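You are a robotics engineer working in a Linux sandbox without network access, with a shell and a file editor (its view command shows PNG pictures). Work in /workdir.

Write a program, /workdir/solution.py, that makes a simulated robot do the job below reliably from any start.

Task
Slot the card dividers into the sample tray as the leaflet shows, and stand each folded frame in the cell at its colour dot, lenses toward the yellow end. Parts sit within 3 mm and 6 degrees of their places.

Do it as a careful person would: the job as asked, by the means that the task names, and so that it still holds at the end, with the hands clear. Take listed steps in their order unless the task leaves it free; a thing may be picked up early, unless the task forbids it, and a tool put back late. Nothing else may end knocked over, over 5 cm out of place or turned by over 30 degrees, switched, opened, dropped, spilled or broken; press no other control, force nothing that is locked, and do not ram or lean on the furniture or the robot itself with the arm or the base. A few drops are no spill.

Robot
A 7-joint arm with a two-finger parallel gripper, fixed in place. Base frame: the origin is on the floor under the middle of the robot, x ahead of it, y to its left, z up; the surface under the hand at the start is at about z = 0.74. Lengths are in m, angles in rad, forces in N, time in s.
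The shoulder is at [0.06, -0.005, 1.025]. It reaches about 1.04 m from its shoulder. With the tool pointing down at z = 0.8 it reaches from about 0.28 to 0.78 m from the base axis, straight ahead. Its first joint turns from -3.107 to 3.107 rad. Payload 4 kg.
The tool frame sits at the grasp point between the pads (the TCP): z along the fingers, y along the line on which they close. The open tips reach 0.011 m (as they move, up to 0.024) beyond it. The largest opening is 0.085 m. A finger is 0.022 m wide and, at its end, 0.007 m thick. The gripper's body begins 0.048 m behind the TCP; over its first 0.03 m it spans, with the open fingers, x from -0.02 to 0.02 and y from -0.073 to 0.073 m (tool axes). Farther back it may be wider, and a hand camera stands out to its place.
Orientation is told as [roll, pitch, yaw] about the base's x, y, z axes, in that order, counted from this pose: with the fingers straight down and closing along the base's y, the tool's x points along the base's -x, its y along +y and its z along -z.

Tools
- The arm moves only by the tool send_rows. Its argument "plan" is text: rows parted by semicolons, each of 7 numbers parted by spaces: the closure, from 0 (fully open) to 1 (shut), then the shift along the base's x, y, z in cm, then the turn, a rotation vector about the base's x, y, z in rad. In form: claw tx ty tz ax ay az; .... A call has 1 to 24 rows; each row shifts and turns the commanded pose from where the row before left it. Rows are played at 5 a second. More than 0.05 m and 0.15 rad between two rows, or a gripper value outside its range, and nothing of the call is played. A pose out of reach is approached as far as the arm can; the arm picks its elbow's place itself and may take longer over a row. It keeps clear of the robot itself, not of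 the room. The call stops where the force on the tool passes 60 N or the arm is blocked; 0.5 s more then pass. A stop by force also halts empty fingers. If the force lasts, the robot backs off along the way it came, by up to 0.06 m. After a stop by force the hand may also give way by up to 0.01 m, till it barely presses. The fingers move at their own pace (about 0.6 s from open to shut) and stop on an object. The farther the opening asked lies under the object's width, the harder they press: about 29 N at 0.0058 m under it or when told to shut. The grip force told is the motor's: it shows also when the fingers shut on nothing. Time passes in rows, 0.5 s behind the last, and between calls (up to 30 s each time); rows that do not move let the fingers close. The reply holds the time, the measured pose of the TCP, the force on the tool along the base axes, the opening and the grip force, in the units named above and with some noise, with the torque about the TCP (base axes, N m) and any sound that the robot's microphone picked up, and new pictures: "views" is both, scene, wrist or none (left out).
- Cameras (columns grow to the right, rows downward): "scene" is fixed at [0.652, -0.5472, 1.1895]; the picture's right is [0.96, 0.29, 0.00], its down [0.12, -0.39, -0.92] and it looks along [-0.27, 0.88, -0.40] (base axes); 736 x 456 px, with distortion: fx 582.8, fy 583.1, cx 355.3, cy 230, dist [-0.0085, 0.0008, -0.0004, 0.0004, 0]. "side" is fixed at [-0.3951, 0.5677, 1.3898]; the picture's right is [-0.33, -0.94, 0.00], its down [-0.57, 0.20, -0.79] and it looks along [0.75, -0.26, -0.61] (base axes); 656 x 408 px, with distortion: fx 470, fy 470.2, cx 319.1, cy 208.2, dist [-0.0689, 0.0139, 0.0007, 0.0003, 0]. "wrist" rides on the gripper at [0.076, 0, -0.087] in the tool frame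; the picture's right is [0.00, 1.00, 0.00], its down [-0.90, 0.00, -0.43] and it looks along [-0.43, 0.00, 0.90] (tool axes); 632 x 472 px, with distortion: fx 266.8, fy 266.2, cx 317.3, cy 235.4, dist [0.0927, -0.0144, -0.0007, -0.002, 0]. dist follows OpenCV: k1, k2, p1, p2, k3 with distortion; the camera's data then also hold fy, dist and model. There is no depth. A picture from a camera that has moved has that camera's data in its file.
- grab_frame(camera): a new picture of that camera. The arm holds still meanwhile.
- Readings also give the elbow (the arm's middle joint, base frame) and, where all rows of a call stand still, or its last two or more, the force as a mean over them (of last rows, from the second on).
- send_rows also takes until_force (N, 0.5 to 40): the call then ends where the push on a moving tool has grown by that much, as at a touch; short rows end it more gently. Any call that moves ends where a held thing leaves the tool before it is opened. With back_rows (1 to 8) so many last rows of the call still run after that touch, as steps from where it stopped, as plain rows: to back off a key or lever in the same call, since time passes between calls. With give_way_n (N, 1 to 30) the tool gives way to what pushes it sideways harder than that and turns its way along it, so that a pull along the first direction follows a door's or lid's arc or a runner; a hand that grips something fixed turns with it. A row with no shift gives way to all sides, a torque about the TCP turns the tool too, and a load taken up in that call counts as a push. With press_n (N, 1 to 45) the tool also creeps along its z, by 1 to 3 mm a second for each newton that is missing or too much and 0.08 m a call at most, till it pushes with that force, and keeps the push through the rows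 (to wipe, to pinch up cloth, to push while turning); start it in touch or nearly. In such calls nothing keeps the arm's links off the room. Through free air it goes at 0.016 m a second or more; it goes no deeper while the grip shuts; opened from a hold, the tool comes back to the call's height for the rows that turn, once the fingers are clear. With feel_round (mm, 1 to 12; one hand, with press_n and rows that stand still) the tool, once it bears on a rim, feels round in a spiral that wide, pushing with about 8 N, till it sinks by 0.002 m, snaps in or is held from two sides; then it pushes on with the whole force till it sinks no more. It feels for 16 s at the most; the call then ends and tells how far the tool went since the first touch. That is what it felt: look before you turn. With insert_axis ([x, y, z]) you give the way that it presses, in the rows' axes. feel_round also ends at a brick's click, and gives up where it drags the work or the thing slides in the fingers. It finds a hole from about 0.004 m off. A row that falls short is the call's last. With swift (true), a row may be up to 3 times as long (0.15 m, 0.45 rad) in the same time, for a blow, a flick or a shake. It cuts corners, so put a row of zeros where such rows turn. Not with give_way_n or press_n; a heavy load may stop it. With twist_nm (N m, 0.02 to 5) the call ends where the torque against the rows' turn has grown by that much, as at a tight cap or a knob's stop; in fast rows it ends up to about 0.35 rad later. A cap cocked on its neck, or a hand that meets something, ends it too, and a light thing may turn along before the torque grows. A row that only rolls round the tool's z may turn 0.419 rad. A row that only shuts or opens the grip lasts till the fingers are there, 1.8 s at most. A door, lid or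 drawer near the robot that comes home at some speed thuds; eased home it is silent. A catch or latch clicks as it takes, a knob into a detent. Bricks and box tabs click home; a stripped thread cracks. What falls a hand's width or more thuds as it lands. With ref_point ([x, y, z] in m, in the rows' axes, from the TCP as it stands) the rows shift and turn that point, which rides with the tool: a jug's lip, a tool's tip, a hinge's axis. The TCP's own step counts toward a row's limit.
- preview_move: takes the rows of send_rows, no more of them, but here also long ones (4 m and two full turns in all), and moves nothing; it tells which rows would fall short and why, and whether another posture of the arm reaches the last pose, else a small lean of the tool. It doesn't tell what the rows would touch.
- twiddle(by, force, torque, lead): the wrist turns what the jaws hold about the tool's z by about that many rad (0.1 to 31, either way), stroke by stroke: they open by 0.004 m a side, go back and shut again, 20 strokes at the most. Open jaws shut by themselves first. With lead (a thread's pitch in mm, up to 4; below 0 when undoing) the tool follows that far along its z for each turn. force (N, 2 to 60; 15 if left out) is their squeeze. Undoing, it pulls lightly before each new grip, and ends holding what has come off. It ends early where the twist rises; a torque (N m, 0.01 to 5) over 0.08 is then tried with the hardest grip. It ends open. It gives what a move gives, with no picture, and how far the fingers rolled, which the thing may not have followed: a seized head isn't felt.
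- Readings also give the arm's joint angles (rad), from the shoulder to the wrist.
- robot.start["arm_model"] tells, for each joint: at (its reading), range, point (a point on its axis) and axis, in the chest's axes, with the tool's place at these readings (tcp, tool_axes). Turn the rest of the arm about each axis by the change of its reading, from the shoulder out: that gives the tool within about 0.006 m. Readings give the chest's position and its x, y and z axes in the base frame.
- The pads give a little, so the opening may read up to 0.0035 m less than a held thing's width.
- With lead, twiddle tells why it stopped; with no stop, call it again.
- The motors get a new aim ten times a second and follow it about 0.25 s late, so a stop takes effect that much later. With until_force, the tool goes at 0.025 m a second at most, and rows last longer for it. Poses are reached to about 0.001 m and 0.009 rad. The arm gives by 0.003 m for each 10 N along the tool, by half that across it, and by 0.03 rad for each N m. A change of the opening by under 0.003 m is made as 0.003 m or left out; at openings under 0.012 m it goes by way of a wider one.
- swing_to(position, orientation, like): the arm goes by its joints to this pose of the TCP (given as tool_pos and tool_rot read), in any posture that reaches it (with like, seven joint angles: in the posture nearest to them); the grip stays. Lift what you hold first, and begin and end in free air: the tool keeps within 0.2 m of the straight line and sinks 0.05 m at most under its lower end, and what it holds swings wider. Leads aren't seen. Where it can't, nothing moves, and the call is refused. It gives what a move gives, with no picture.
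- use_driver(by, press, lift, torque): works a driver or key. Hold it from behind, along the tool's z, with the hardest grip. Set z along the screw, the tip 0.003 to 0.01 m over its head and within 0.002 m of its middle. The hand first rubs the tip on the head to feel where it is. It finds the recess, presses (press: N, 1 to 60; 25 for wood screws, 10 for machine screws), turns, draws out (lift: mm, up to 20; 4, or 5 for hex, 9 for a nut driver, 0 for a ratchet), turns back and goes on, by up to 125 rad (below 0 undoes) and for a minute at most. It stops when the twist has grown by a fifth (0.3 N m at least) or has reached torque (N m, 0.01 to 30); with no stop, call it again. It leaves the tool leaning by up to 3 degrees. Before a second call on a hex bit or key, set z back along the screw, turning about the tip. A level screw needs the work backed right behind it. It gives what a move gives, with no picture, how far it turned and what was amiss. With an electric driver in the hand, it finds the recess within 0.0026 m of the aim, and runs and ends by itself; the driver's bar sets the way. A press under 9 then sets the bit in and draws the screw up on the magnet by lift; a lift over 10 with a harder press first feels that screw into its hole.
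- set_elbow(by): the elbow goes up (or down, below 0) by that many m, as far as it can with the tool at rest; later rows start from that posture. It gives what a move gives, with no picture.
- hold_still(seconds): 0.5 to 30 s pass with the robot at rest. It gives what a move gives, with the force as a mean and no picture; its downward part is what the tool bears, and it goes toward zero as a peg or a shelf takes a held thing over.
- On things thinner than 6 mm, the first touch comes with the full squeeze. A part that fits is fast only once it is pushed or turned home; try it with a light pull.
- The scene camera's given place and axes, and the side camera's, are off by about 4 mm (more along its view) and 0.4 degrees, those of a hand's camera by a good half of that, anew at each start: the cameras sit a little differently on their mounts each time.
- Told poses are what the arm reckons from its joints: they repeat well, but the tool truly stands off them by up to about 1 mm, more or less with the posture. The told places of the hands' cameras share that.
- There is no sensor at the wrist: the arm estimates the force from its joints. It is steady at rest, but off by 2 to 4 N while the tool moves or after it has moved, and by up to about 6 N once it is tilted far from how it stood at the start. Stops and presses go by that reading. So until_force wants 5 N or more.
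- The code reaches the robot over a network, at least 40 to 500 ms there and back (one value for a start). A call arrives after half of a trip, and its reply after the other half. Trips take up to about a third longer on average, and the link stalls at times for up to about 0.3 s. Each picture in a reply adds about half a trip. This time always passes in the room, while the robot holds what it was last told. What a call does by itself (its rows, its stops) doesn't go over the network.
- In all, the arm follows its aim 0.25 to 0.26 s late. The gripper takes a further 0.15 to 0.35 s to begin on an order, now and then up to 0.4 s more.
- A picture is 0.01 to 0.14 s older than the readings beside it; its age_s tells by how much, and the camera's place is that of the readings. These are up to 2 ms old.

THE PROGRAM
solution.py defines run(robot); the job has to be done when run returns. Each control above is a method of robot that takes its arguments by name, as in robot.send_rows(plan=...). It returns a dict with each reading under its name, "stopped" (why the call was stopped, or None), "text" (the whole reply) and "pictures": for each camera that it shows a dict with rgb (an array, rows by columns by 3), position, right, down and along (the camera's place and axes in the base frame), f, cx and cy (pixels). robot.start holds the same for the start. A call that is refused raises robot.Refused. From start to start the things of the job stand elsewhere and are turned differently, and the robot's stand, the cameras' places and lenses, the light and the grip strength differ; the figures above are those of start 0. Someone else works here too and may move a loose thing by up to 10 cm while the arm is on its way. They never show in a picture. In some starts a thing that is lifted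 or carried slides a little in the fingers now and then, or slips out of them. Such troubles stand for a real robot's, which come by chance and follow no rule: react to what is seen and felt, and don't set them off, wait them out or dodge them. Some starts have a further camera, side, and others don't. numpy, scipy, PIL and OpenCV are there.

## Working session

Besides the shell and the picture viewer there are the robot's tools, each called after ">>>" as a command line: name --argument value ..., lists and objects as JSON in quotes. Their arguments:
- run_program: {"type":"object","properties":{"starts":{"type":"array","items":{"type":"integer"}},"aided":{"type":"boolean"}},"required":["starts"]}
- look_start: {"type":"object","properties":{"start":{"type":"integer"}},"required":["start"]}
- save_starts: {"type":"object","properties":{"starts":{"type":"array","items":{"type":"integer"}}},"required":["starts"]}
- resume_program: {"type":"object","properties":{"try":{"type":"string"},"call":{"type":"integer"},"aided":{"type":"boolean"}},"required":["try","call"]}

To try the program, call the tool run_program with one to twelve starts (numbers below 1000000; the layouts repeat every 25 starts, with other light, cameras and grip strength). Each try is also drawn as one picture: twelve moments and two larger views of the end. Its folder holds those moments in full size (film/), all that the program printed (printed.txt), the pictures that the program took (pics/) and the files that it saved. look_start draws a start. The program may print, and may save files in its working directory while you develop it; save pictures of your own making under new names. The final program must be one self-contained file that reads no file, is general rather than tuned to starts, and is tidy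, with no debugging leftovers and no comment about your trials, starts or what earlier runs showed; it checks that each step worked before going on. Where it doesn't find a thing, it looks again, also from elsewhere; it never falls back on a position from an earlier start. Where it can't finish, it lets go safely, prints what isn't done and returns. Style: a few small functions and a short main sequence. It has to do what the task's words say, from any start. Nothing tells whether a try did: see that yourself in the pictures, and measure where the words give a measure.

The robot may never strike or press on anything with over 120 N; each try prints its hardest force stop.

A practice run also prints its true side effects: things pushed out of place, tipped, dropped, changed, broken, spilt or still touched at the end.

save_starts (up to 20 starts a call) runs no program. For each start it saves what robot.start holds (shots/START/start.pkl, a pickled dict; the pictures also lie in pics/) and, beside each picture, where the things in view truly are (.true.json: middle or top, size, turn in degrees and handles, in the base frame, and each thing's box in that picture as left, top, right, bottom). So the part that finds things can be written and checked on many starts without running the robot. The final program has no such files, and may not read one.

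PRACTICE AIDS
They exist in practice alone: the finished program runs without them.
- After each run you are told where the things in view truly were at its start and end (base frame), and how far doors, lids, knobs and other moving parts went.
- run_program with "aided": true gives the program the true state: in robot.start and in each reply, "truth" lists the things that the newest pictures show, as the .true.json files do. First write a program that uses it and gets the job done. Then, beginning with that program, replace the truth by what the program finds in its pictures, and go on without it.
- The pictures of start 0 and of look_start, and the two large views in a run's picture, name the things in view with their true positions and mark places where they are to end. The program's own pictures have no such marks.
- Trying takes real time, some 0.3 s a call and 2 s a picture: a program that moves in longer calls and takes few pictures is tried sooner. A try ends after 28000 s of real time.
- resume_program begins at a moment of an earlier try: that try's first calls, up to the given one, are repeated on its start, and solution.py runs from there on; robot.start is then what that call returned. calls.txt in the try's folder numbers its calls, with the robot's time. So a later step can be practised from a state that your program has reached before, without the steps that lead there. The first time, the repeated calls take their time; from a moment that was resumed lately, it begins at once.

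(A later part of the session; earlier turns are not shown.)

```bash
cd /workdir; cat src/c_fit.py src/d_spot.py
```

```text
# ---------------------------------------------------------------- pictures and model fitting

class View:
    """A picture with its camera; for the wrist camera also the hand's pose and opening."""

    def __init__(self, picture, mount=None, opening=None):
        self.lens = {k: picture[k] for k in ("f", "cx", "cy")}
        self.lens.update(fy=picture.get("fy", picture["f"]), dist=picture.get("dist", np.zeros(5)))
        self.focal, self.opening = picture["f"], opening
        self.rgb = cv2.GaussianBlur(picture["rgb"].astype(np.float32), (0, 0), 0.7)
        self.camera = np.eye(4)
        axes = np.array([picture["right"], picture["down"], picture["along"]]).T
        self.camera[:3, :3], self.camera[:3, 3] = Rotation.from_matrix(axes).as_matrix(), picture["position"]
        if mount is not None:
            self.hand = self.camera @ inv(MOUNT)
            self.camera = self.hand @ mount

    @property
    def eye(self):
        return self.camera[:3, 3]

    def pixels(self, points):
        """Where points, given in the camera's frame, show in the picture."""
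        depth = np.maximum(points[..., 2], MM)
        x, y = points[..., 0] / depth, points[..., 1] / depth
        k1, k2, p1, p2, k3 = self.lens["dist"]
        r = x * x + y * y
        gain = 1 + r * (k1 + r * (k2 + r * k3))
        u = self.focal * (x * gain + 2 * p1 * x * y + p2 * (r + 2 * x * x)) + self.lens["cx"]
        v = self.lens["fy"] * (y * gain + p1 * (r + 2 * y * y) + 2 * p2 * x * y) + self.lens["cy"]
        return np.where((r < 2.6)[..., None], np.stack([u, v], -1), -1000.0)

    def project(self, points):
        return self.pixels(apply(inv(self.camera), points))

    def shows(self, uv, margin=3):
        """Which pixels lie inside the picture and clear of the gripper."""
        height, width = self.rgb.shape[:2]
        inside = ((uv > margin) & (uv < np.array([width, height]) - 1 - margin)).all(-1)
        if self.opening is None:
            return inside
        low, high, _ = pads(self.opening).boxes[0]
        corners = np.array([[low[0], 0, low[2]], [low[0], high[1], low[2]], [high[0], low[1], low[2]]])
        (middle, top), (outer, _), (inner, _) = self.project(apply(self.hand, corners))
        aside, down = abs(uv[..., 0] - middle), uv[..., 1] - top + margin
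        between = (aside < inner - middle - margin + 0.15 * np.maximum(down - 45, 0)) & (down < 158)
        return inside & (between | (down < 0.42 * np.maximum(0, aside - (outer - middle) - 10)))


def sample(image, uv):
    uv = uv.astype(np.float32)
    return cv2.remap(image, uv[..., 0], uv[..., 1], cv2.INTER_LINEAR, borderMode=cv2.BORDER_REPLICATE)


def cast(view, rays, scene):
    """How far each ray from the camera goes in a scene of (shape, pose), and the colour it meets."""
    depth, colour = np.full(len(rays), np.inf), np.tile(np.array(BENCH, float), (len(rays), 1))
    for shape, T in scene:
        origin, slope = apply(inv(T), view.eye), 1 / (rays @ T[:3, :3] + 1e-12)
        for low, high, paint in shape.boxes:
            a, b = (low - origin) * slope, (high - origin) * slope
            near = np.minimum(a, b)
            entry = near.max(1)
            hit = (entry < np.maximum(a, b).min(1)) & (entry > 0) & (entry < depth)
            depth[hit] = entry[hit]
            colour[hit] = np.array(PAINT[paint])[(abs(T[2, near[hit].argmax(1)]) < 0.7).astype(int)]
    return depth, colour


Edges = namedtuple("Edges", "points pixels normals found crosswise")


def find_edges(view, shape, T, scene, reach):
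    """Looks for each of the shape's edge points within reach pixels, straight across its edge."""
    points, across, step = shape.outline(view, T, scene)
    world = apply(T, points)
    uv = view.project(world)
    keep = view.shows(uv, 5)
    points, across, step, world, uv = points[keep], across[keep], step[keep], world[keep], uv[keep]
    crosswise = abs(across @ T[:3, 0]) > abs(across @ T[:3, 1])
    if not keep.any():
        return Edges(points, uv, uv, crosswise, crosswise)
    tangent = unit(view.project(world + 1e-4 * unit(np.cross(across, world - view.eye))) - uv)
    normal = tangent[:, ::-1] * [1, -1]
    normal *= np.sign(((view.project(world + 1e-4 * across) - uv) * normal).sum(1, keepdims=True))
    offsets = np.arange(-reach - 1.25, reach + 1.3, 0.25)
    line = uv[:, None] + offsets[:, None] * normal[:, None]
    profile = sum(sample(view.rgb, line + k * tangent[:, None]) for k in (-1, 0, 1)) / 3
    profile = contrast(profile, step[:, None], shape.lightness)
    slope, offsets = profile[:, 6:] - profile[:, :-6], offsets[3:-3]
    peaks = (slope[:, 2:-2] >= slope[:, 1:-3]) & (slope[:, 2:-2] > slope[:, 3:-1]) & (slope[:, 2:-2] > 0.06)
    merit = peaks * np.minimum(slope[:, 2:-2], 0.4) / (1 + (offsets[2:-2] / reach) ** 2)
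    rows, top = np.arange(len(uv)), merit.argmax(1) + 2
    before, at, after = (slope[rows, top + k] for k in (-2, 0, 2))
    offset = offsets[top] + np.clip(0.25 * (before - after) / np.minimum(before - 2 * at + after, -1e-6), -0.5, 0.5)
    return Edges(points, uv + offset[:, None] * normal, normal, peaks.any(1), crosswise)


def misfit(view, in_camera, edges):
    return ((view.pixels(apply(in_camera, edges.points)) - edges.pixels) * edges.normals).sum(1) * edges.found


def settle(residuals, x, spread, scale):
    """Robust least squares on the residuals (px), with x held near zero within its spread."""
    for _ in range(3):
        r = residuals(x)
        J = np.stack([(residuals(x + 1e-6 * e) - r) / 1e-6 for e in np.eye(len(x))], 1)
        weighted = J.T / (1 + (r / scale) ** 2)
        x = x - np.linalg.solve(weighted @ J + np.diag(spread ** -2.0), weighted @ r + x / spread ** 2)
    return x


Fit = namedtuple("Fit", "pose share ends count")
ON_BENCH = np.array([20, 20, 0.5, 2, 2, 200]) * MM     # how far a guess may be off, in its own axes
LYING = np.array([20, 1, 20, 10, 200, 10]) * MM
DROPPED = np.array([40, 40, 10, 1200, 80, 300]) * MM
TUMBLED = np.array([5, 5, 5, 200, 50, 50]) * MM
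LYING_ANYWHERE = np.array([55, 1, 55, 10, 2000, 10]) * MM


def leeway(T):
    return ON_BENCH if upright(T) else LYING


def fit(views, shape, T, scene=(), spread=ON_BENCH, reaches=(12, 8, 5, 3, 2)):
    """Refines a pose; tells the share of expected edge points that are there, also of those across its x."""
    def residuals(d):
        return np.concatenate([misfit(view, inv(view.camera) @ T @ step_pose(d), edges) for view, edges in seen])

    x = np.zeros(6)
    for reach in reaches:
        seen = [(view, find_edges(view, shape, T @ step_pose(x), scene, reach)) for view in views]
        x = settle(residuals, x, spread, reach / 4)
    there = np.concatenate([edges.found for _, edges in seen]) & (abs(residuals(x)) < 1)
    ends = there[np.concatenate([edges.crosswise for _, edges in seen])]
    return Fit(T @ step_pose(x), there.sum() / max(len(there), 1), (ends.sum() + 1) / (len(ends) + 1), there.sum())


def best(fits):
    return max(fits, key=lambda found: found.share)


def calibrate(views, tray):
    """The camera's true mount and the tray's pose, from pictures of the tray taken with the hand turned."""
    x, spread = np.zeros(12), np.array([3, 3, 3, 5, 5, 5, 10, 10, 1, 3, 3, 100]) * MM
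    for reach in (10, 6, 4, 2, 2):
        for view in views:
            view.camera = view.hand @ MOUNT @ step_pose(x[:6])
        seen = [(view, find_edges(view, TRAY, tray @ step_pose(x[6:]), (), reach)) for view in views]
        x = settle(lambda d: np.concatenate(
            [misfit(view, inv(view.hand @ MOUNT @ step_pose(d[:6])) @ tray @ step_pose(d[6:]), edges)
             for view, edges in seen]), x, spread, reach / 4)
    return MOUNT @ step_pose(x[:6]), tray @ step_pose(x[6:])


def hue_space(rgb):
    """Lightness and two colour ratios, in which the paints lie about evenly apart."""
    r, g, b = np.moveaxis(np.log(np.asarray(rgb, np.float32) + 12), -1, 0)
    return np.stack([0.2 * (r + g + b), r - g, 0.8 * (b - g)], -1)


def ridges(view, colour, scale):
    """Where thin lines of a colour show, from blurred to sharp; scale is in pixels to the metre."""
    around = cv2.medianBlur(np.uint8(view.rgb), 2 * int(20 * MM * scale) + 1)
    seen, step = (hue_space(rgb) - hue_space(around) for rgb in (view.rgb, colour))
    along = (seen * step).sum(2) / ((step * step).sum(2) + 0.05)
    like = np.float32(np.clip(2 * along, 0, 1) * np.exp(-5 * norm(seen - along[..., None] * step, axis=2) ** 2))
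    return [cv2.GaussianBlur(like, (0, 0), blur) - cv2.GaussianBlur(like, (0, 0), 3 * blur)
            for blur in np.array([2, 1.3, 0.8]) * MM * scale]


def likely_poses(maps, points, weights, T, spread, count):
    """Poses round T at which weighted points meet high values in the views' maps, each the best of many lots."""
    lots = np.random.default_rng(0)
    for _ in range(8):
        steps = np.zeros((1, 6))
        for stage, size in enumerate((1, 0.3, 0.12)):
            steps, score = lots.choice(steps, count) + size * spread * lots.normal(size=(count, 6)), 0
            moved = apply(T, points @ Rotation.from_euler("xyz", steps[:, 3:]).inv().as_matrix() + steps[:, None, :3])
            for view, blurred in maps.items():
                uv = view.project(moved)
                shown = view.shows(uv)
                score += (sample(blurred[stage], uv) * shown * weights).sum(1) / (shown.sum(1) + 15)
            steps = steps[np.argsort(-score)[:15]]
        yield T @ pose(*steps[0, :3], *steps[0, :2:-1])


def fit_frame(view, frame, T, scene, spread, count=1000):
    """Fits a frame; as its tubes look much alike, it is sought all round a pose unless it fits well there."""
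    near = fit([view], frame, T, scene, spread)
    if near.share > 0.8:
        return near
    maps = {view: ridges(view, frame.colour, view.focal / norm(T[:3, 3] - view.eye))}
    guesses = likely_poses(maps, apply(inv(MIDDLE), frame.points[::3]), 1, T @ MIDDLE, spread, count)
    far = best(fit([view], frame, guess @ inv(MIDDLE), scene, spread, (8, 5, 3, 2)) for guess in guesses)
    return far if far.share > near.share + 0.03 else near


def card_map(view, scene):
    """1 where a pixel has a card's colour, else -1, and 0 on the scene's things of about that colour."""
    _, red, blue = hue_space(view.rgb).transpose(2, 0, 1)
    tan = np.where((red > 0.12) & (red < 0.55) & (blue < -0.22) & (blue < -0.8 * red), 1, -1).astype(np.float32)
    for shape, T in scene:
        for part in (part for part in shape.boxes if part[2] in ("card", "yellow")):
            uv = view.project(apply(T, box_edges([part], 8 * MM)[0]))
            if (uv > -1000).any():
                cv2.fillConvexPoly(tan, cv2.convexHull(np.int32(uv[uv[:, 0] > -1000])), 0)
    return [cv2.GaussianBlur(tan, (0, 0), blur) for blur in (8, 4, 1.5)]


def fit_loose_card(views, card, T, scene):
    """Fits a card that lies anyhow near a pose on the bench; its notches tell its top edge from its foot."""
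    def notched(T):
        spots = apply(T, card.notches + np.array([[[x, 0, 0]] for x in (-5, 0, 5)]) * MM)
        seen = [(sample(view.rgb, uv), view.shows(uv).all(0)) for view in views for uv in [view.project(spots)]]
        return sum((np.minimum(norm(a - b, axis=1), norm(c - b, axis=1)) * shown).sum() for (a, b, c), shown in seen)

    along = np.linspace(-1, 1, 15)
    face = [(x * (card.half - 4 * MM), 0, z * MM) for x in along for z in (-10, 0, 10)]
    round_it = [(x * card.half, 0, z * MM) for x in along for z in (-19, 19)]
    round_it += [(x * (card.half + out * MM), 0, z * MM) for x in (-1, 1) for out in (5, 15) for z in (-8, 8)]
    guesses = likely_poses({view: card_map(view, scene) for view in views}, np.array(face + round_it),
                           np.repeat([1, -1], [len(face), len(round_it)]), T, DROPPED, 3000)
    found = best(fit(views, card, guess @ inv(CENTRE), scene, TUMBLED) for guess in guesses)
    return found._replace(pose=max(found.pose, found.pose @ CENTRE @ pose(roll=np.pi) @ inv(CENTRE), key=notched))


# ---------------------------------------------------------------- spotting things from afar

CELL = 2.5 * MM
STENCIL = CELL * np.stack(np.meshgrid(*[np.arange(-80, 81)] * 2), -1)   # the grid round a thing


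def cues(view):
    """For each kind of surface, how much each pixel looks like it."""
    def disc(radius):
        return cv2.getStructuringElement(cv2.MORPH_ELLIPSE, (2 * int(radius * scale) + 3,) * 2)

    scale = view.focal / (view.eye[2] - TABLE)
    around = cv2.medianBlur(np.uint8(view.rgb), len(disc(25 * MM)))
    _, red, blue = hue_space(view.rgb).transpose(2, 0, 1)
    other = np.uint8(red > -0.16)
    bulky = cv2.dilate(cv2.morphologyEx(other, cv2.MORPH_OPEN, disc(16 * MM)), disc(5 * MM))
    stark = np.clip(norm(view.rgb - around, axis=2) / norm(around + 1.0, axis=2) * 4.5 - 0.2, 0, 1)
    return {"green": 1 - other, "other": other, "yellow": other * np.clip(-5 * blue - 0.3, 0, 1),
            "grey": other * (red < 0.2) * (blue > -0.3), "thin": stark * (1 - bulky)}


class Plan:
    """The bench from above, put together from pictures."""

    def __init__(self, views):
        self.views, self.cues = views, [cues(view) for view in views]
        eyes = np.array([view.eye for view in views])
        margin = 0.85 * (eyes[:, 2].max() - TABLE)
        low, high = eyes.min(0) - margin, eyes.max(0) + margin
        self.xy = np.stack(np.meshgrid(np.arange(low[0], high[0], CELL), np.arange(low[1], high[1], CELL)), -1)
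        self.in_reach = abs(norm(self.xy - SHOULDER[:2], axis=2) - 0.58) < 0.32
        self.free = np.ones_like(self.in_reach)

    def layer(self, cue, z):
        """A cue as it lies at a height over the bench; pictures from straight above count most."""
        total, weights = 0, 0.003
        points = np.insert(self.xy, 2, TABLE + z, -1)
        for view, maps in zip(self.views, self.cues):
            uv = view.project(points)
            weight = view.shows(uv) * ((view.eye[2] - TABLE - z) / norm(points - view.eye, axis=2)) ** 6
            total, weights = total + weight * sample(np.float32(maps[cue]), uv), weights + weight
        return np.float32(self.free * total / weights)

    def beside(self, shape, T):
        """The places that lie clear of a thing."""
        own, points = apply(inv(T), np.insert(self.xy, 2, TABLE, -1))[..., :2], shape.points[:, :2]
        return ((own < points.min(0) - 5 * MM) | (own > points.max(0) + 5 * MM)).any(2)

    def matches(self, pattern, shape, count, least):
        """The poses at which a pattern of (cue, height, stencil) answers best, and with that score at least."""
        stencils = np.float32(np.dstack([stencil for _, _, stencil in pattern]))
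        half = int(norm(STENCIL[stencils.any(2)], axis=1).max() / CELL) + 1
        layers = np.pad(np.dstack([self.layer(cue, z) for cue, z, _ in pattern]), ((half,) * 2, (half,) * 2, (0, 0)))
        top, yaw = np.zeros(self.free.shape, np.float32), np.zeros(self.free.shape)
        for turn in range(0, 360, 4):
            matrix = cv2.getRotationMatrix2D((80, 80), -turn, 1) + [[0, 0, half - 80]] * 2
            score = cv2.matchTemplate(layers, cv2.warpAffine(stencils, matrix, (2 * half + 1,) * 2), cv2.TM_CCORR)
            yaw[score > top] = np.radians(turn)
            top = np.maximum(top, score * self.free * self.in_reach)
        for _ in range(count):
            at = np.unravel_index(top.argmax(), top.shape)
            if top[at] > least:
                T = pose(*self.xy[at], TABLE, yaw[at])
                yield T
                top *= self.beside(shape, T)

    def nearest(self, T):
        """The three pictures that show a place from nearest by."""
        return sorted(self.views, key=lambda v: norm(v.eye - T[:3, 3]) - v.shows(v.project(T[:3, 3])))[:3]


def patch(x0, x1, y0, y1):
    return ((STENCIL >= np.array([x0, y0]) * MM) & (STENCIL <= np.array([x1, y1]) * MM)).all(-1)


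def evenly(region):
    return region / region.sum()


def slab_pattern(x0, x1, y0, y1, z):
    """A rectangle that is not green, with green all round it."""
    ring = patch(x0 - 16, x1 + 16, y0 - 16, y1 + 16) & ~patch(x0 - 2, x1 + 2, y0 - 2, y1 + 2)
    rim = patch(x0, x1, y0, y1) & ~patch(x0 + 16, x1 - 16, y0 + 16, y1 - 16)
    return [("other", z * MM, (evenly(patch(x0, x1, y0, y1)) + evenly(rim)) / 4), ("green", z * MM, evenly(ring) / 2)]


def wire_pattern(points):
    """Thin lines at the heights of a frame's tubes, with bare bench beside them."""
    pattern = []
    for z in np.percentile(points[:, 2], (8, 35, 65, 92)):
        gap = cKDTree(points[abs(points[:, 2] - z) < 3 * MM, :2]).query(STENCIL)[0]
        on, off = (np.exp(-(gap / width) ** 2) * (gap < 0.02) for width in (2.2 * MM, 10 * MM))
        pattern.append(("thin", z, (evenly(on) - 0.8 * evenly(off)) / 2))
    return pattern


def lens_pattern():
    """Two grey lenses that lie flat, with bare bench between them and round them."""
    lenses = patch(-55, -14, -13, 13) | patch(14, 55, -13, 13)
    ring = patch(-85, 85, -38, 38) & ~patch(-70, 70, -26, 26)
    return [("grey", 5 * MM, evenly(lenses) - 0.5 * evenly(ring) - 0.5 * evenly(patch(-3, 3, -15, 15)))]


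PATTERNS = {"tray": slab_pattern(-160, 152, -103, 89, 16) + [
                ("yellow", 20 * MM, 0.1 * (evenly(patch(-160, -148, -100, 86)) - evenly(patch(140, 152, -100, 86))))],
            "long holder": slab_pattern(-158, 158, -30, 30, 12), "short holder": slab_pattern(-95, 95, -85, 85, 12)}


def colour_misfit(views, T):
    """How unlike each frame's colour the thing at a frame's pose is."""
    points = np.vstack([FRAMES["black"].points + [0, aside, 0] for aside in np.linspace(-3, 3, 5) * MM])
    pixels = [(view, view.project(apply(T, points))) for view in views]
    seen = np.vstack([hue_space(sample(view.rgb, uv[None])[0])[view.shows(uv)] for view, uv in pixels])
    plain = hue_space(BENCH) + [0.15, 0.2, 0.1]
    stark = norm(seen - plain, axis=1)
    colour = np.median(seen[stark >= np.percentile(stark, 72)], axis=0)
    return norm(colour - 0.75 * hue_space(list(FRAME_COLOURS.values())) - 0.25 * plain, axis=1)


def spot_frames(plan, scene):
    """The pose that fits best for each colour of frame that stands or lies on the bench."""
    poses, shares = {}, dict.fromkeys(FRAMES, 0.33)
    guesses = list(plan.matches(wire_pattern(FRAMES["black"].points), FRAMES["black"], 10, 0.25))
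    guesses += [T @ flip @ FACE_DOWN for T in plan.matches(lens_pattern(), FOOTPRINT, 8, 0.3) for flip in FLIPS]
    for T in guesses:
        views = plan.nearest(T)
        colour = list(FRAMES)[colour_misfit(views, T).argmin()]
        found = fit(views, FRAMES[colour], T, scene, leeway(T), (4, 3, 2))
        if found.share > shares[colour]:
            poses[colour], shares[colour] = slid(T, found.pose), found.share
    return poses


def spot(views):
    """The poses of the tray, the holders and the frames in pictures of the bench."""
    plan, poses = Plan(views), {}
    for name, pattern in PATTERNS.items():
        for T in plan.matches(pattern, SHAPES[name], 1, 0.78):
            poses[name] = slid(T, fit(plan.nearest(T), SHAPES[name], T, reaches=(5, 3, 2)).pose)
            plan.free &= plan.beside(SHAPES[name], T)
    return poses | spot_frames(plan, [(SHAPES[name], T) for name, T in poses.items()])


def read_dots(view, tray):
    """The colours of the tray's dots, from its yellow end on."""
    def colours(points):
        blot = np.array([[x, y, 0] for x in (-2, 0, 2) for y in (-2, 0, 2)]) * MM
        return np.median(sample(view.rgb, view.project(apply(tray, points[:, None] + blot))), axis=1)

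    if not view.shows(view.project(apply(tray, TRAY.dots)), 8).all():
        raise Trouble("the tray's dots did not all show")
    seen = colours(TRAY.dots) / colours(TRAY.dots - np.sign(TRAY.dots) * [15 * MM, 0, 0]) * PAINT["label"][0]
    unlike = norm(hue_space(seen)[:, None] - hue_space(list(DOT_COLOURS.values())), axis=2)
    return [list(DOT_COLOURS)[k] for k in linear_sum_assignment(unlike ** 2)[1]]
```

```bash
cd /workdir; cat src/e_arm.py src/f_bench.py
```

```text
# ---------------------------------------------------------------- the arm

SHOULDER = np.array([0.06, 0.0, 1.025])
WRIST = np.array([0, 0, 0.3095])    # the wrist's centre in the hand frame
REACH = 0.72                        # from the shoulder to the wrist
STROKE = 85.1 * MM
CRUISE = TABLE + 0.12
ROUGH = np.array([1.2, 1.2, 1.2, 12, 12, 12]) * MM


def polar(T):
    """A hand pose as azimuth, radius, height, the wrist's turn from its middle, pitch and roll."""
    x, y, z = T[:3, 3] - [*SHOULDER[:2], 0]
    roll, pitch, yaw = Rotation.from_matrix(T[:3, :3]).as_euler("xyz")
    wrist = apply(T, WRIST) - SHOULDER
    azimuth = np.arctan2(y, x)
    aside = wrap(np.arctan2(wrist[1], wrist[0]) - azimuth)
    return np.array([azimuth, np.hypot(x, y), z, wrap(yaw - azimuth - aside + np.pi) + aside, pitch, roll])


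def from_polar(azimuth, radius, z, turn, pitch=0.0, roll=0.0):
    x, y = SHOULDER[:2] + radius * np.array([np.cos(azimuth), np.sin(azimuth)])
    return pose(x, y, z, azimuth + turn - np.pi, pitch, roll)


def stretch(T):
    return norm(apply(T, WRIST) - SHOULDER)


def effort(T):
    """How awkward a hand pose is: out of reach, or near the end of the wrist's turn."""
    return 100 * max(0, stretch(T) - REACH) + (polar(T)[3] / np.pi) ** 6


def leaned(T, depth=0.0):
    """The hand pose, leaned outward about a point that deep under the TCP just far enough to be in reach."""
    pivot = apply(T, np.array([0, 0, -depth]))
    axis = unit(np.cross(pivot - SHOULDER, [0, 0, 1]))
    for angle in np.radians(range(45)):
        lean = pose(*pivot) @ step_pose(np.r_[0, 0, 0, axis * angle]) @ pose(*-pivot) @ T
        if stretch(lean) <= REACH:
            break
    return lean


class Arm:
    """Moves the hand; keeps the commanded pose, the newest readings and where the held thing came from."""

    def __init__(self, robot):
        self.robot, self.readings = robot, robot.start
        self.aim, self.claw, self.mount, self.taken_at = self.hand, 0.0, MOUNT, None

    @property
    def hand(self):
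        roll, pitch, yaw = self.readings["tool_rot"]
        return pose(*self.readings["tool_pos"], yaw, pitch, roll)

    @property
    def width(self):
        return self.readings["grip_width"]

    def play(self, poses, **options):
        """Plays one row for each pose; tells whether the last one was reached."""
        for first in range(0, len(poses), 24):
            rows = []
            for T in poses[first:first + 24]:
                turn = Rotation.from_matrix(T[:3, :3] @ self.aim[:3, :3].T).as_rotvec()
                rows.append(" ".join(f"{v:.5f}" for v in (self.claw, *100 * (T - self.aim)[:3, 3], *turn)))
                self.aim = T
            self.readings = self.robot.send_rows(plan="; ".join(rows), **options)
            short = self.readings["stopped"] or (abs(pose_step(inv(self.aim) @ self.hand)) > 8 * ROUGH).any()
            if short:
                self.aim = self.hand
            if self.taken_at is not None and (self.width < 1 * MM or "left the tool" in str(short)):
                self.taken_at = None
                raise Trouble("it slipped out of the fingers")
            if short:
                return False
        return True

    def line(self, *stops, step=0.03, **options):
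        """Moves straight from pose to pose."""
        poses = [self.aim]
        for T in stops:
            start, whole = poses[-1], pose_step(inv(poses[-1]) @ T)
            count = int(max(norm(whole[:3]) / step, norm(whole[3:]) / 0.12)) + 1
            poses += [start @ step_pose(whole * (k + 1) / count) for k in range(count)]
        return self.play(poses[1:], **options)

    def feel(self, *stops):
        """Moves gently from pose to pose, and stops at a touch."""
        return self.line(*stops, step=4 * MM, until_force=7)

    def touch(self, T):
        """Moves gently to a pose where the fingers, or what they hold, may just bear on something."""
        if not self.feel(pose(*4 * MM * unit((self.aim - T)[:3, 3])) @ T):
            raise Trouble("something was in the way")
        self.line(T)

    def lift(self, by):
        self.line(leaned(raised(self.aim, by)))

    def arc(self, *stops):
        """Moves round the shoulder through the poses, turning the wrist the way that its joint allows."""
        poses, start = [], polar(self.aim)
        for end in map(polar, stops):
            change = abs(end - start)
            length = norm([change[0] * max(start[1], end[1]), change[1], change[2]])
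            count = int(max(length / 0.04, (change[0] + change[3:].sum()) / 0.14)) + 1
            poses += [from_polar(*p) for p in np.linspace(start, end, count + 1)[1:]]
            start = end
        if not self.play(poses):
            raise Trouble("the arm did not get there")

    def travel(self, T):
        """Goes to a pose over the things on the bench, and on the near side of the leaflet."""
        start, end = polar(self.aim), polar(T)
        z, radius, way = max(start[2], end[2]), min(start[1], end[1], 0.62), []
        if norm((T - self.aim)[:3, 3]) > 0.13 or norm((end - start)[3:]) > 0.6:
            way = [from_polar(azimuth, radius, max(z, CRUISE), turn) for azimuth, _, _, turn, _, _ in (start, end)]
            z = CRUISE
        up, down = (leaned(raised(P, max(0, z - P[2, 3]))) for P in (self.aim, T))
        self.arc(up, *way, down, leaned(T))

    def trim(self, T, tolerance=ROUGH):
        """Moves to a pose in free air, and takes out what the arm is off by."""
        self.line(T)
        for _ in range(6):
            off = pose_step(inv(T) @ self.hand)
            if (abs(off) > 8 * ROUGH).any():
                raise Trouble("the arm did not get there")
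            if (abs(off) < tolerance).all():
                return
            self.line(self.aim @ step_pose(-0.7 * off))

    def swing(self, T):
        """Goes to a pose by the joints, into the posture with the elbow up."""
        azimuth, _, _, turn, _, _ = polar(T)
        self.readings = self.robot.swing_to(
            position=T[:3, 3].tolist(), orientation=Rotation.from_matrix(T[:3, :3]).as_euler("xyz").tolist(),
            like=[azimuth, 0.5, 0, 1.3, 0, 1.3, turn])
        self.aim = self.hand

    def open_to(self, width):
        self.claw, self.taken_at = 1 - width / STROKE, None
        self.play([self.aim])

    def grip(self, thinnest, thickest):
        """Shuts the fingers, and checks that what they hold is as thick as it should be."""
        before = self.width
        self.open_to(0)
        if not thinnest < self.width < thickest:
            self.open_to(before)
            raise Trouble("the fingers missed it")
        self.taken_at = self.aim

    def release(self):
        """Opens the fingers a little, and draws them out."""
        self.open_to(self.width + 5 * MM)
        self.line(leaned(self.aim @ pose(z=0.045)))

    def back_off(self):
        """Puts a held thing back where it came from, and takes the hand up."""
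        with suppress(Trouble):
            if self.taken_at is not None:
                self.travel(raised(self.taken_at, 0.05))
                self.feel(self.taken_at)
                self.release()
        self.lift(max(0.02, CRUISE - self.aim[2, 3]))

    def look(self):
        return View(self.robot.grab_frame(camera="wrist")["pictures"]["wrist"], self.mount, self.width)


# ---------------------------------------------------------------- where things are

SURVEY_HEIGHT = 1.08


class Bench:
    """Keeps the things' poses and the cards in them, and looks for a thing that is not where it was."""

    def __init__(self, arm):
        self.arm, self.poses, self.views, self.dots = arm, {}, [], []
        self.searches = dict.fromkeys(SHAPES, 0)
        self.cards = {"tray": [], "long holder": [(LONG_CARD, pose(0, y, FLOOR)) for y in LONG_SLOTS],
                      "short holder": [(SHORT_CARD, pose(0, y, FLOOR)) for y in SHORT_SLOTS]}

    def scene(self, name):
        """A tray or holder with its cards."""
        T = self.poses[name]
        return [(SHAPES[name], T)] + [(card, T @ place) for card, place in self.cards[name]]

    def survey(self, attempt):
        """Pictures of the whole bench from above the leaflet, from another side at each attempt."""
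        arm, self.views = self.arm, []
        radius, turn = ((0.55, np.pi / 2), (0.6, -np.pi / 2), (0.55, 2.3))[attempt % 3]
        if "tray" in self.poses:
            azimuths = polar(self.poses["tray"])[0] + np.radians(range(-72, 55, 18))
        else:
            azimuths = np.radians(range(-40 - 36 * attempt, 105 + 18 * attempt, 18))
        arm.travel(from_polar(polar(arm.aim)[0], radius, SURVEY_HEIGHT, turn))
        for azimuth in azimuths:
            arm.arc(from_polar(azimuth, radius, SURVEY_HEIGHT, turn))
            self.views.append(arm.look())

    def locate(self, name):
        """A thing's pose; where it is not known, the whole bench is searched."""
        for attempt in range(3):
            if name not in self.poses and self.searches[name] < 6:
                self.searches[name] += 1
                self.survey(attempt)
                self.poses = spot(self.views) | self.poses
                if name in FRAMES and name not in self.poses:
                    self.seek_on_top(name)
        if name not in self.poses:
            raise Trouble(f"the {name}{' frame' * (name in FRAMES)} was not found")
        return self.poses[name]

    def seek_on_top(self, colour):
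        """Searches the newest survey for a frame that has fallen on the short holder or on the dividers."""
        for name, top in (("short holder", HOLDER_TOP), ("tray", FLOOR + CARD_HEIGHT)):
            if name in self.poses:
                T = raised(self.poses[name], top) @ FACE_DOWN
                view = min(self.views, key=lambda view: norm(view.eye - T[:3, 3]))
                found = fit_frame(view, FRAMES[colour], T, self.scene(name), LYING_ANYWHERE, 4000)
                if found.share > 0.5:
                    self.poses[colour] = slid(T, found.pose)

    def measure(self, name, view, others=()):
        """Fits a thing near its last pose; tells whether it is there, and else forgets that pose."""
        T = self.poses[name]
        if name in FRAMES:
            scene = [part for other in self.cards if other in self.poses for part in self.scene(other)]
            found = fit_frame(view, FRAMES[name], T, scene, leeway(T))
            if found.share < 0.42 and upright(T):
                T = T @ TOPPLED
                found = fit_frame(view, FRAMES[name], T, scene, LYING)
        else:
            scene = [*self.scene(name)[1:], *others]
            found = best([fit([view], SHAPES[name], T, scene), fit([view], SHAPES[name], T, scene, reaches=(3, 2, 2))])
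        there = found.share > 0.42 and found.count > 30 and (name in FRAMES or found.ends > 0.3)
        if there:
            self.poses[name] = slid(T, found.pose)
        else:
            del self.poses[name]
        return there

    def visit(self, name, stance, held=None):
        """Takes the hand to a pose given in the tray's or a holder's frame, and measures that from there."""
        for _ in range(3):
            self.arm.travel(self.locate(name) @ stance)
            view = self.arm.look()
            if self.measure(name, view, [(held[0], view.hand @ held[1])] if held else []):
                return view
        raise Trouble(f"the {name} did not show where it was")

    def easiest(self, name, stances):
        return min(stances, key=lambda stance: effort(self.locate(name) @ stance))

    def get_ready(self):
        """Finds the tray, the camera's true mount and the colours of the dots."""
        arm, views = self.arm, []
        arm.lift(SURVEY_HEIGHT - arm.aim[2, 3])
        arm.swing(from_polar(polar(arm.hand)[0], 0.5, SURVEY_HEIGHT, np.pi / 2))
        self.poses.clear()
        azimuth, radius = polar(self.locate("tray"))[:2]
        for turn in (1.7, 0, -1.7):
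            arm.travel(from_polar(azimuth, min(radius, 0.62), TABLE + 0.2, turn))
            views.append(arm.look())
        mount, tray = calibrate(views, self.poses["tray"])
        if min(fit([view], TRAY, tray, reaches=(2,)).share for view in views) < 0.6:
            raise Trouble("the pictures of the tray do not agree")
        for view in self.views:
            view.camera = view.hand @ mount
        arm.mount, self.poses = mount, spot(self.views) | {"tray": slid(self.poses["tray"], tray)}
        stances = [pose(*TRAY.dots.mean(0), yaw) @ pose(0.05, 0, 0.11) for yaw in (np.pi / 2, -np.pi / 2)]
        self.dots = read_dots(self.visit("tray", self.easiest("tray", stances)), self.poses["tray"])
```

```bash
cd /workdir; cat src/g_cards.py src/h_frames.py src/z_main.py
```

```text
# ---------------------------------------------------------------- the dividers

WALL = 16 * MM      # from the tray's floor to its rim
IN_SLOT = np.array([3, 2, 0.3, 3, 2, 8]) * MM
IN_FINGERS = np.array([0.05, 2, 0.5, 5, 5, 10]) * MM
UNSEATED = np.array([2, 1, 10, 30, 60, 5]) * MM


class Divider:
    """A card that goes from its holder into one of the tray's seats (its ways round in the same slots)."""

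    def __init__(self, bench, name, card, holder, seats):
        self.bench, self.arm, self.name = bench, bench.arm, name
        self.card, self.half, self.holder, self.seats = card, card.half, holder, seats
        self.seat, self.slot, self.unseated = seats[0], None, None

    def grip(self, pitch=0.0, tips=11.5 * MM):
        """The hand in the card's frame, where the camera looks straight down on the card's end."""
        return pose(87 * MM - self.half, 0, tips + 11 * MM * np.sin(pitch), pitch=pitch) @ pose(z=TIP)

    def pinch(self, T, grip):
        """Takes the card by its faces; gives its pose in the hand."""
        self.arm.trim(leaned(T @ grip, TIP))
        self.arm.grip(1 * MM, 4 * MM)
        held = inv(self.arm.hand) @ T
        self.arm.lift(0.05)
        return held

    def inspect(self, name, place):
        """The fit of a card at a place in the tray or holder, seen from its side."""
        bench = self.bench
        view = bench.visit(name, bench.easiest(name, [place @ pose(z=0.1, yaw=yaw) for yaw in (np.pi / 2, -np.pi / 2)]))
        guesses = [pose(z=(a + b) / 2, pitch=(a - b) / 2 / self.half) for a in (0, 15 * MM) for b in (0, 15 * MM)]
        return best(fit([view], self.card, bench.poses[name] @ place @ guess, bench.scene(name), UNSEATED, (6, 4, 2))
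                    for guess in guesses)

    def take(self):
        """Takes the next card from the holder, with a grip that also suits a seat."""
        bench, arm, left = self.bench, self.arm, self.bench.cards[self.holder]
        if not left:
            raise Trouble("its holder is empty")
        self.slot = left[0]
        left.append(left.pop(0))
        options = [(self.slot[1] @ flip, self.grip(pitch), seat, 3 * pitch) for pitch in np.radians(range(0, 26, 2))
                   for flip in FLIPS for seat in self.seats]
        holder, tray = bench.locate(self.holder), bench.locate("tray")
        slot, grip, self.seat, _ = min(
            options, key=lambda o: effort(raised(holder @ o[0] @ o[1], 0.02)) + effort(tray @ o[2] @ o[1]) + o[3])
        arm.open_to(20 * MM)
        bench.visit(self.holder, raised(slot @ grip, 0.07))
        T = bench.poses[self.holder] @ slot
        arm.trim(leaned(raised(T @ grip, 0.025)))
        found = fit([arm.look()], self.card, T, bench.scene(self.holder)[:1], IN_SLOT, (5, 3, 2))
        if found.share > 0.5:
            return self.pinch(slid(T, found.pose), grip)
        found = self.inspect(self.holder, slot)
        if found.share < 0.6:
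            raise Trouble("no card shows in the holder's slot")
        arm.travel(raised(found.pose @ grip, 0.03))
        return self.pinch(found.pose, grip)

    def in_hand(self, view, held, reaches):
        """Measures how the card sits in the fingers: by its sides, then by where its top edge ends."""
        T = fit([view], self.card, view.hand @ held, self.bench.scene("tray"), IN_FINGERS, reaches).pose
        along = np.arange(14, -14, -0.1) * MM
        top = np.array([[x - self.half, 0, CARD_HEIGHT] for x in along])
        colours = sample(view.rgb, view.project(apply(T, top))[None])[0]
        change = norm(colours[8:] - colours[:-8], axis=1)
        first = np.argmax(change > 25)
        return inv(view.hand) @ T @ pose(along[4 + first + change[first:first + 10].argmax()] if first else 0)

    def tilted(self, along, z):
        """The card over its seat, with the end under the camera that high and the other end higher."""
        return pose(along - self.half, 0, z, pitch=np.radians(-2)) @ pose(self.half)

    def insert(self, held):
        """Lines the held card up with its seat, lowers it in and lets go."""
        bench, arm, card, seat = self.bench, self.arm, self.card, self.seat
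        way = [pose(z=CARD_HEIGHT + 4 * MM), pose(z=0.5 * MM)] if card is SHORT_CARD else [
            self.tilted(2 * MM, WALL + 5 * MM), self.tilted(2 * MM, 10 * MM), self.tilted(-1.5 * MM, 10 * MM),
            pose(-1.5 * MM, 0, 8 * MM)]
        view = bench.visit("tray", pose(0, -0.7 * seat[1, 3]) @ seat @ pose(0.022, 0, 0.06) @ inv(held), (card, held))
        for reaches in ((14, 8, 4, 2), (3, 2)):
            held = self.in_hand(view, held, reaches)
            over = leaned(bench.poses["tray"] @ seat @ way[0] @ inv(held), -held[2, 3])
            if len(reaches) > 2:
                arm.line(over)
                view = arm.look()
                if not bench.measure("tray", view, [(card, view.hand @ held)]):
                    raise Trouble("the tray did not show where it was")
        arm.trim(over, np.array([0.35, 0.65, 1.2, 12, 6, 5]) * MM)
        home = bench.poses["tray"] @ seat
        arm.feel(*[home @ T @ inv(home @ way[0]) @ arm.aim for T in way[1:]])
        arm.open_to(13 * MM)
        arm.lift(0.05)

    def move(self):
        if self.unseated is None:
            return self.insert(self.take())
        grip = self.grip(tips=18 * MM)
        self.arm.open_to(13 * MM)
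        self.arm.travel(raised(self.unseated @ grip, 0.03))
        return self.insert(self.pinch(self.unseated, grip))

    def is_home(self):
        """Looks at the seat; keeps the pose of a card that stands in it too high."""
        bench, self.unseated = self.bench, None
        found = self.inspect("tray", self.seat)
        if found.share < 0.4 or found.count < 40:
            return False
        bench.cards[self.holder] = [entry for entry in bench.cards[self.holder] if entry is not self.slot]
        ends = apply(inv(bench.poses["tray"] @ self.seat) @ found.pose, np.array([[-1, 0, 0], [1, 0, 0]]) * self.half)
        if ends[:, 2].max() > 2.5 * MM:
            self.unseated = found.pose
            return False
        bench.cards["tray"].append((self.card, self.seat))
        return True


def dividers(bench):
    """The long dividers go in first, and the short ones across them."""
    return [Divider(bench, f"long divider {n + 1}", LONG_CARD, "long holder", [pose(0, y, FLOOR, np.pi)])
            for n, y in enumerate((RAIL, -RAIL))] + [
            Divider(bench, f"short divider {n + 1}", SHORT_CARD, "short holder",
                    [pose((n - 2) * PITCH, 0, FLOOR, yaw) for yaw in (np.pi / 2, -np.pi / 2)]) for n in range(5)]


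# ---------------------------------------------------------------- the frames

LOOSE = np.array([5, 3, 3, 200, 100, 120]) * MM
IN_CELL = np.array([6, 6, 0.5, 2, 2, 100]) * MM
FINE = np.array([0.7, 0.7, 1.2, 12, 12, 12]) * MM

# The hand in a frame's axes, the opening to come with, and how the frame rests when it is set down.
Grip = namedtuple("Grip", "pose opening rest")


def bridge_grip(T, target):
    """For a standing frame: one finger before the bridge and one behind the temples, as upright as reach allows."""
    def hand(flip, pitch, roll):
        return MIDDLE @ pose(roll=roll) @ pose(yaw=flip, pitch=pitch) @ pose(z=TIP - 9 * MM)

    options = [(flip, pitch, roll) for flip in (0, np.pi) for pitch in np.radians(range(-28, 29, 2))
               for roll in np.radians(range(-24, 25, 3))]
    return Grip(hand(*min(options, key=lambda o: effort(T @ hand(*o)) + 2.5 * o[1] ** 2 + 5 * o[2] ** 2
                          + min(1.5, effort(target @ hand(*o[:2], 0))))), 33 * MM, STANDING)


def fallen_grip(T):
    """For a fallen frame: across a lens, leaning so that it can be set upright; out of reach, by both temples."""
    hand = pose(-34.6 * MM, -7 * MM, 20.5 * MM, np.pi / 2, np.radians(74)) @ pose(11 * MM, 0, 18.3 * MM)
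    if stretch(T @ hand @ pose(z=0.03)) < REACH:
        return Grip(hand, 63 * MM, STANDING)
    hands = [MIDDLE @ pose(roll=-np.pi / 2) @ pose(z=TIP - 3 * MM) @ flip for flip in FLIPS]
    return Grip(inv(T) @ leaned(min((T @ hand for hand in hands), key=effort), TIP - 8 * MM), 16 * MM, FACE_DOWN)


class Frame:
    """A frame that goes into the cell at its dot, with its lenses toward the yellow end."""

    def __init__(self, bench, colour, index):
        self.bench, self.arm, self.colour, self.name = bench, bench.arm, colour, f"{colour} frame"
        self.cell = pose((index - 2.5) * PITCH - 7.3 * MM, 0, FLOOR, -np.pi / 2)
        self.off = None

    def pinch(self, T, grip, lift):
        """Comes down on the frame along the fingers and takes it; gives its pose in the hand."""
        arm, hand = self.arm, leaned(T @ grip.pose, TIP)
        over = leaned(hand @ pose(z=0.03), TIP)
        arm.open_to(grip.opening)
        arm.travel(over)
        arm.trim(over, FINE)
        arm.touch(hand @ inv(over) @ arm.aim)
        arm.grip(grip.opening - 15 * MM, grip.opening - 2 * MM)
        held = inv(arm.hand) @ T
        arm.lift(lift)
        return held

    def in_hand(self, view, held, scene):
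        """Measures how the frame sits in the fingers, which may have set it square to them."""
        found = fit_frame(view, FRAMES[self.colour], view.hand @ held, scene, LOOSE)
        return inv(view.hand) @ found.pose if found.share > 0.4 else held

    def take(self, target):
        """Takes the frame from where it stands or lies; gives its pose in the hand, and the grip."""
        bench, arm = self.bench, self.arm
        for _ in range(3):
            T = bench.locate(self.colour)
            grip = bridge_grip(T, target) if upright(T) else fallen_grip(T)
            arm.travel(min((raised(T @ grip.pose @ pose(0.03, y), 0.06) for y in (0.055, -0.055)), key=stretch))
            if bench.measure(self.colour, arm.look()) and upright(bench.poses[self.colour]) == upright(T):
                held = self.pinch(bench.poses[self.colour], grip, 0.06)
                return self.in_hand(arm.look(), held, ()), grip
        raise Trouble("it did not show where it was")

    def set_down(self, T, held, height):
        """Lowers the held frame from a height until it rests, and lets go; held by a lens, it lands rims first."""
        lean = pose(roll=np.radians(4) * (abs(held[1, 0]) > 0.5))
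        self.arm.trim(raised(T @ lean @ inv(held), height), FINE)
        self.arm.touch(raised(self.arm.aim, -height - 1 * MM))
        self.arm.release()
        self.bench.poses[self.colour] = T

    def carry(self, held):
        """Carries the held frame into its cell."""
        bench = self.bench
        view = bench.visit("tray", raised(self.cell @ inv(held), 0.045))
        self.set_down(bench.poses["tray"] @ self.cell, self.in_hand(view, held, bench.scene("tray")), 0.033)

    def stage(self, held, rest):
        """Sets the held frame on the empty short holder, with the hand over the edge, to take it afresh."""
        bench, arm, holder = self.bench, self.arm, self.bench.locate("short holder")
        others = [T for colour, T in bench.poses.items() if colour in FRAMES and colour != self.colour]
        if bench.cards["short holder"] or any(on_holder(T, holder) for T in others):
            raise Trouble("there is no free place to set it down")
        places = [holder @ pose(z=HOLDER_TOP, yaw=yaw) @ pose(0, 25 * MM) @ rest for yaw in np.radians(range(0, 360, 3))]
        T = min(places, key=lambda T: effort(raised(T @ inv(held), 0.045)) + abs(polar(T @ inv(held))[3]))
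        arm.travel(raised(T @ inv(held), 0.045))
        self.set_down(T, self.in_hand(arm.look(), held, bench.scene("short holder")), 0.033)

    def move(self):
        target = self.bench.locate("tray") @ self.cell
        if self.off is not None:
            grip = bridge_grip(target, target)._replace(opening=31 * MM)
            return self.set_down(target, self.pinch(target @ self.off, grip, 5 * MM), 5 * MM)
        for _ in range(4):
            held, grip = self.take(target)
            if upright(held) and stretch(raised(target @ inv(held), 0.033)) < REACH + 5 * MM:
                return self.carry(held)
            self.stage(held, grip.rest)
        return None

    def is_home(self):
        """Looks into the cell; keeps how far off the frame is, if it stands there."""
        bench, self.off = self.bench, None
        stances = [self.cell @ MIDDLE @ pose(yaw=yaw) @ pose(0.025, 0, 0.075) for yaw in (np.pi / 2, -np.pi / 2)]
        view = bench.visit("tray", bench.easiest("tray", stances))
        target = bench.poses["tray"] @ self.cell
        found = fit_frame(view, FRAMES[self.colour], target, bench.scene("tray"), IN_CELL)
        if found.share < 0.45:
            return False
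        self.off = inv(target) @ slid(target, found.pose)
        return norm(self.off[:2, 3]) < 1.8 * MM and abs(yaw_of(self.off)) < np.radians(3)


# ---------------------------------------------------------------- the job

def attempt(arm, step):
    """Runs a step; gives its result, or else backs off and gives what went wrong."""
    try:
        return step(), None
    except (Trouble, arm.robot.Refused) as trouble:
        with suppress(Trouble, arm.robot.Refused):
            arm.back_off()
        return None, str(trouble)


def place(arm, parts):
    """Moves the parts in turn until each is seen at its place; gives the reasons for those that never are."""
    undone = dict.fromkeys(parts)
    for _ in range(6):
        for part in list(undone):
            undone[part] = attempt(arm, part.move)[1] or "it does not sit at its place"
            if attempt(arm, part.is_home)[0]:
                del undone[part]
    return undone


def run(robot):
    arm = Arm(robot)
    bench = Bench(arm)
    if all(attempt(arm, bench.get_ready)[1] for _ in range(3)):
        print("Not done: nothing is placed, as the tray was not made out.")
        return
    undone = {}
    for divider in dividers(bench):
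        undone |= place(arm, [divider])
    frames = [Frame(bench, colour, index) for index, colour in enumerate(bench.dots)]
    undone |= place(arm, frames)
    undone |= place(arm, [frame for frame in frames if frame not in undone and not attempt(arm, frame.is_home)[0]])
    attempt(arm, lambda: arm.lift(0.1))
    for part, reason in undone.items():
        print(f"Not done: {part.name}: {reason}.")
```

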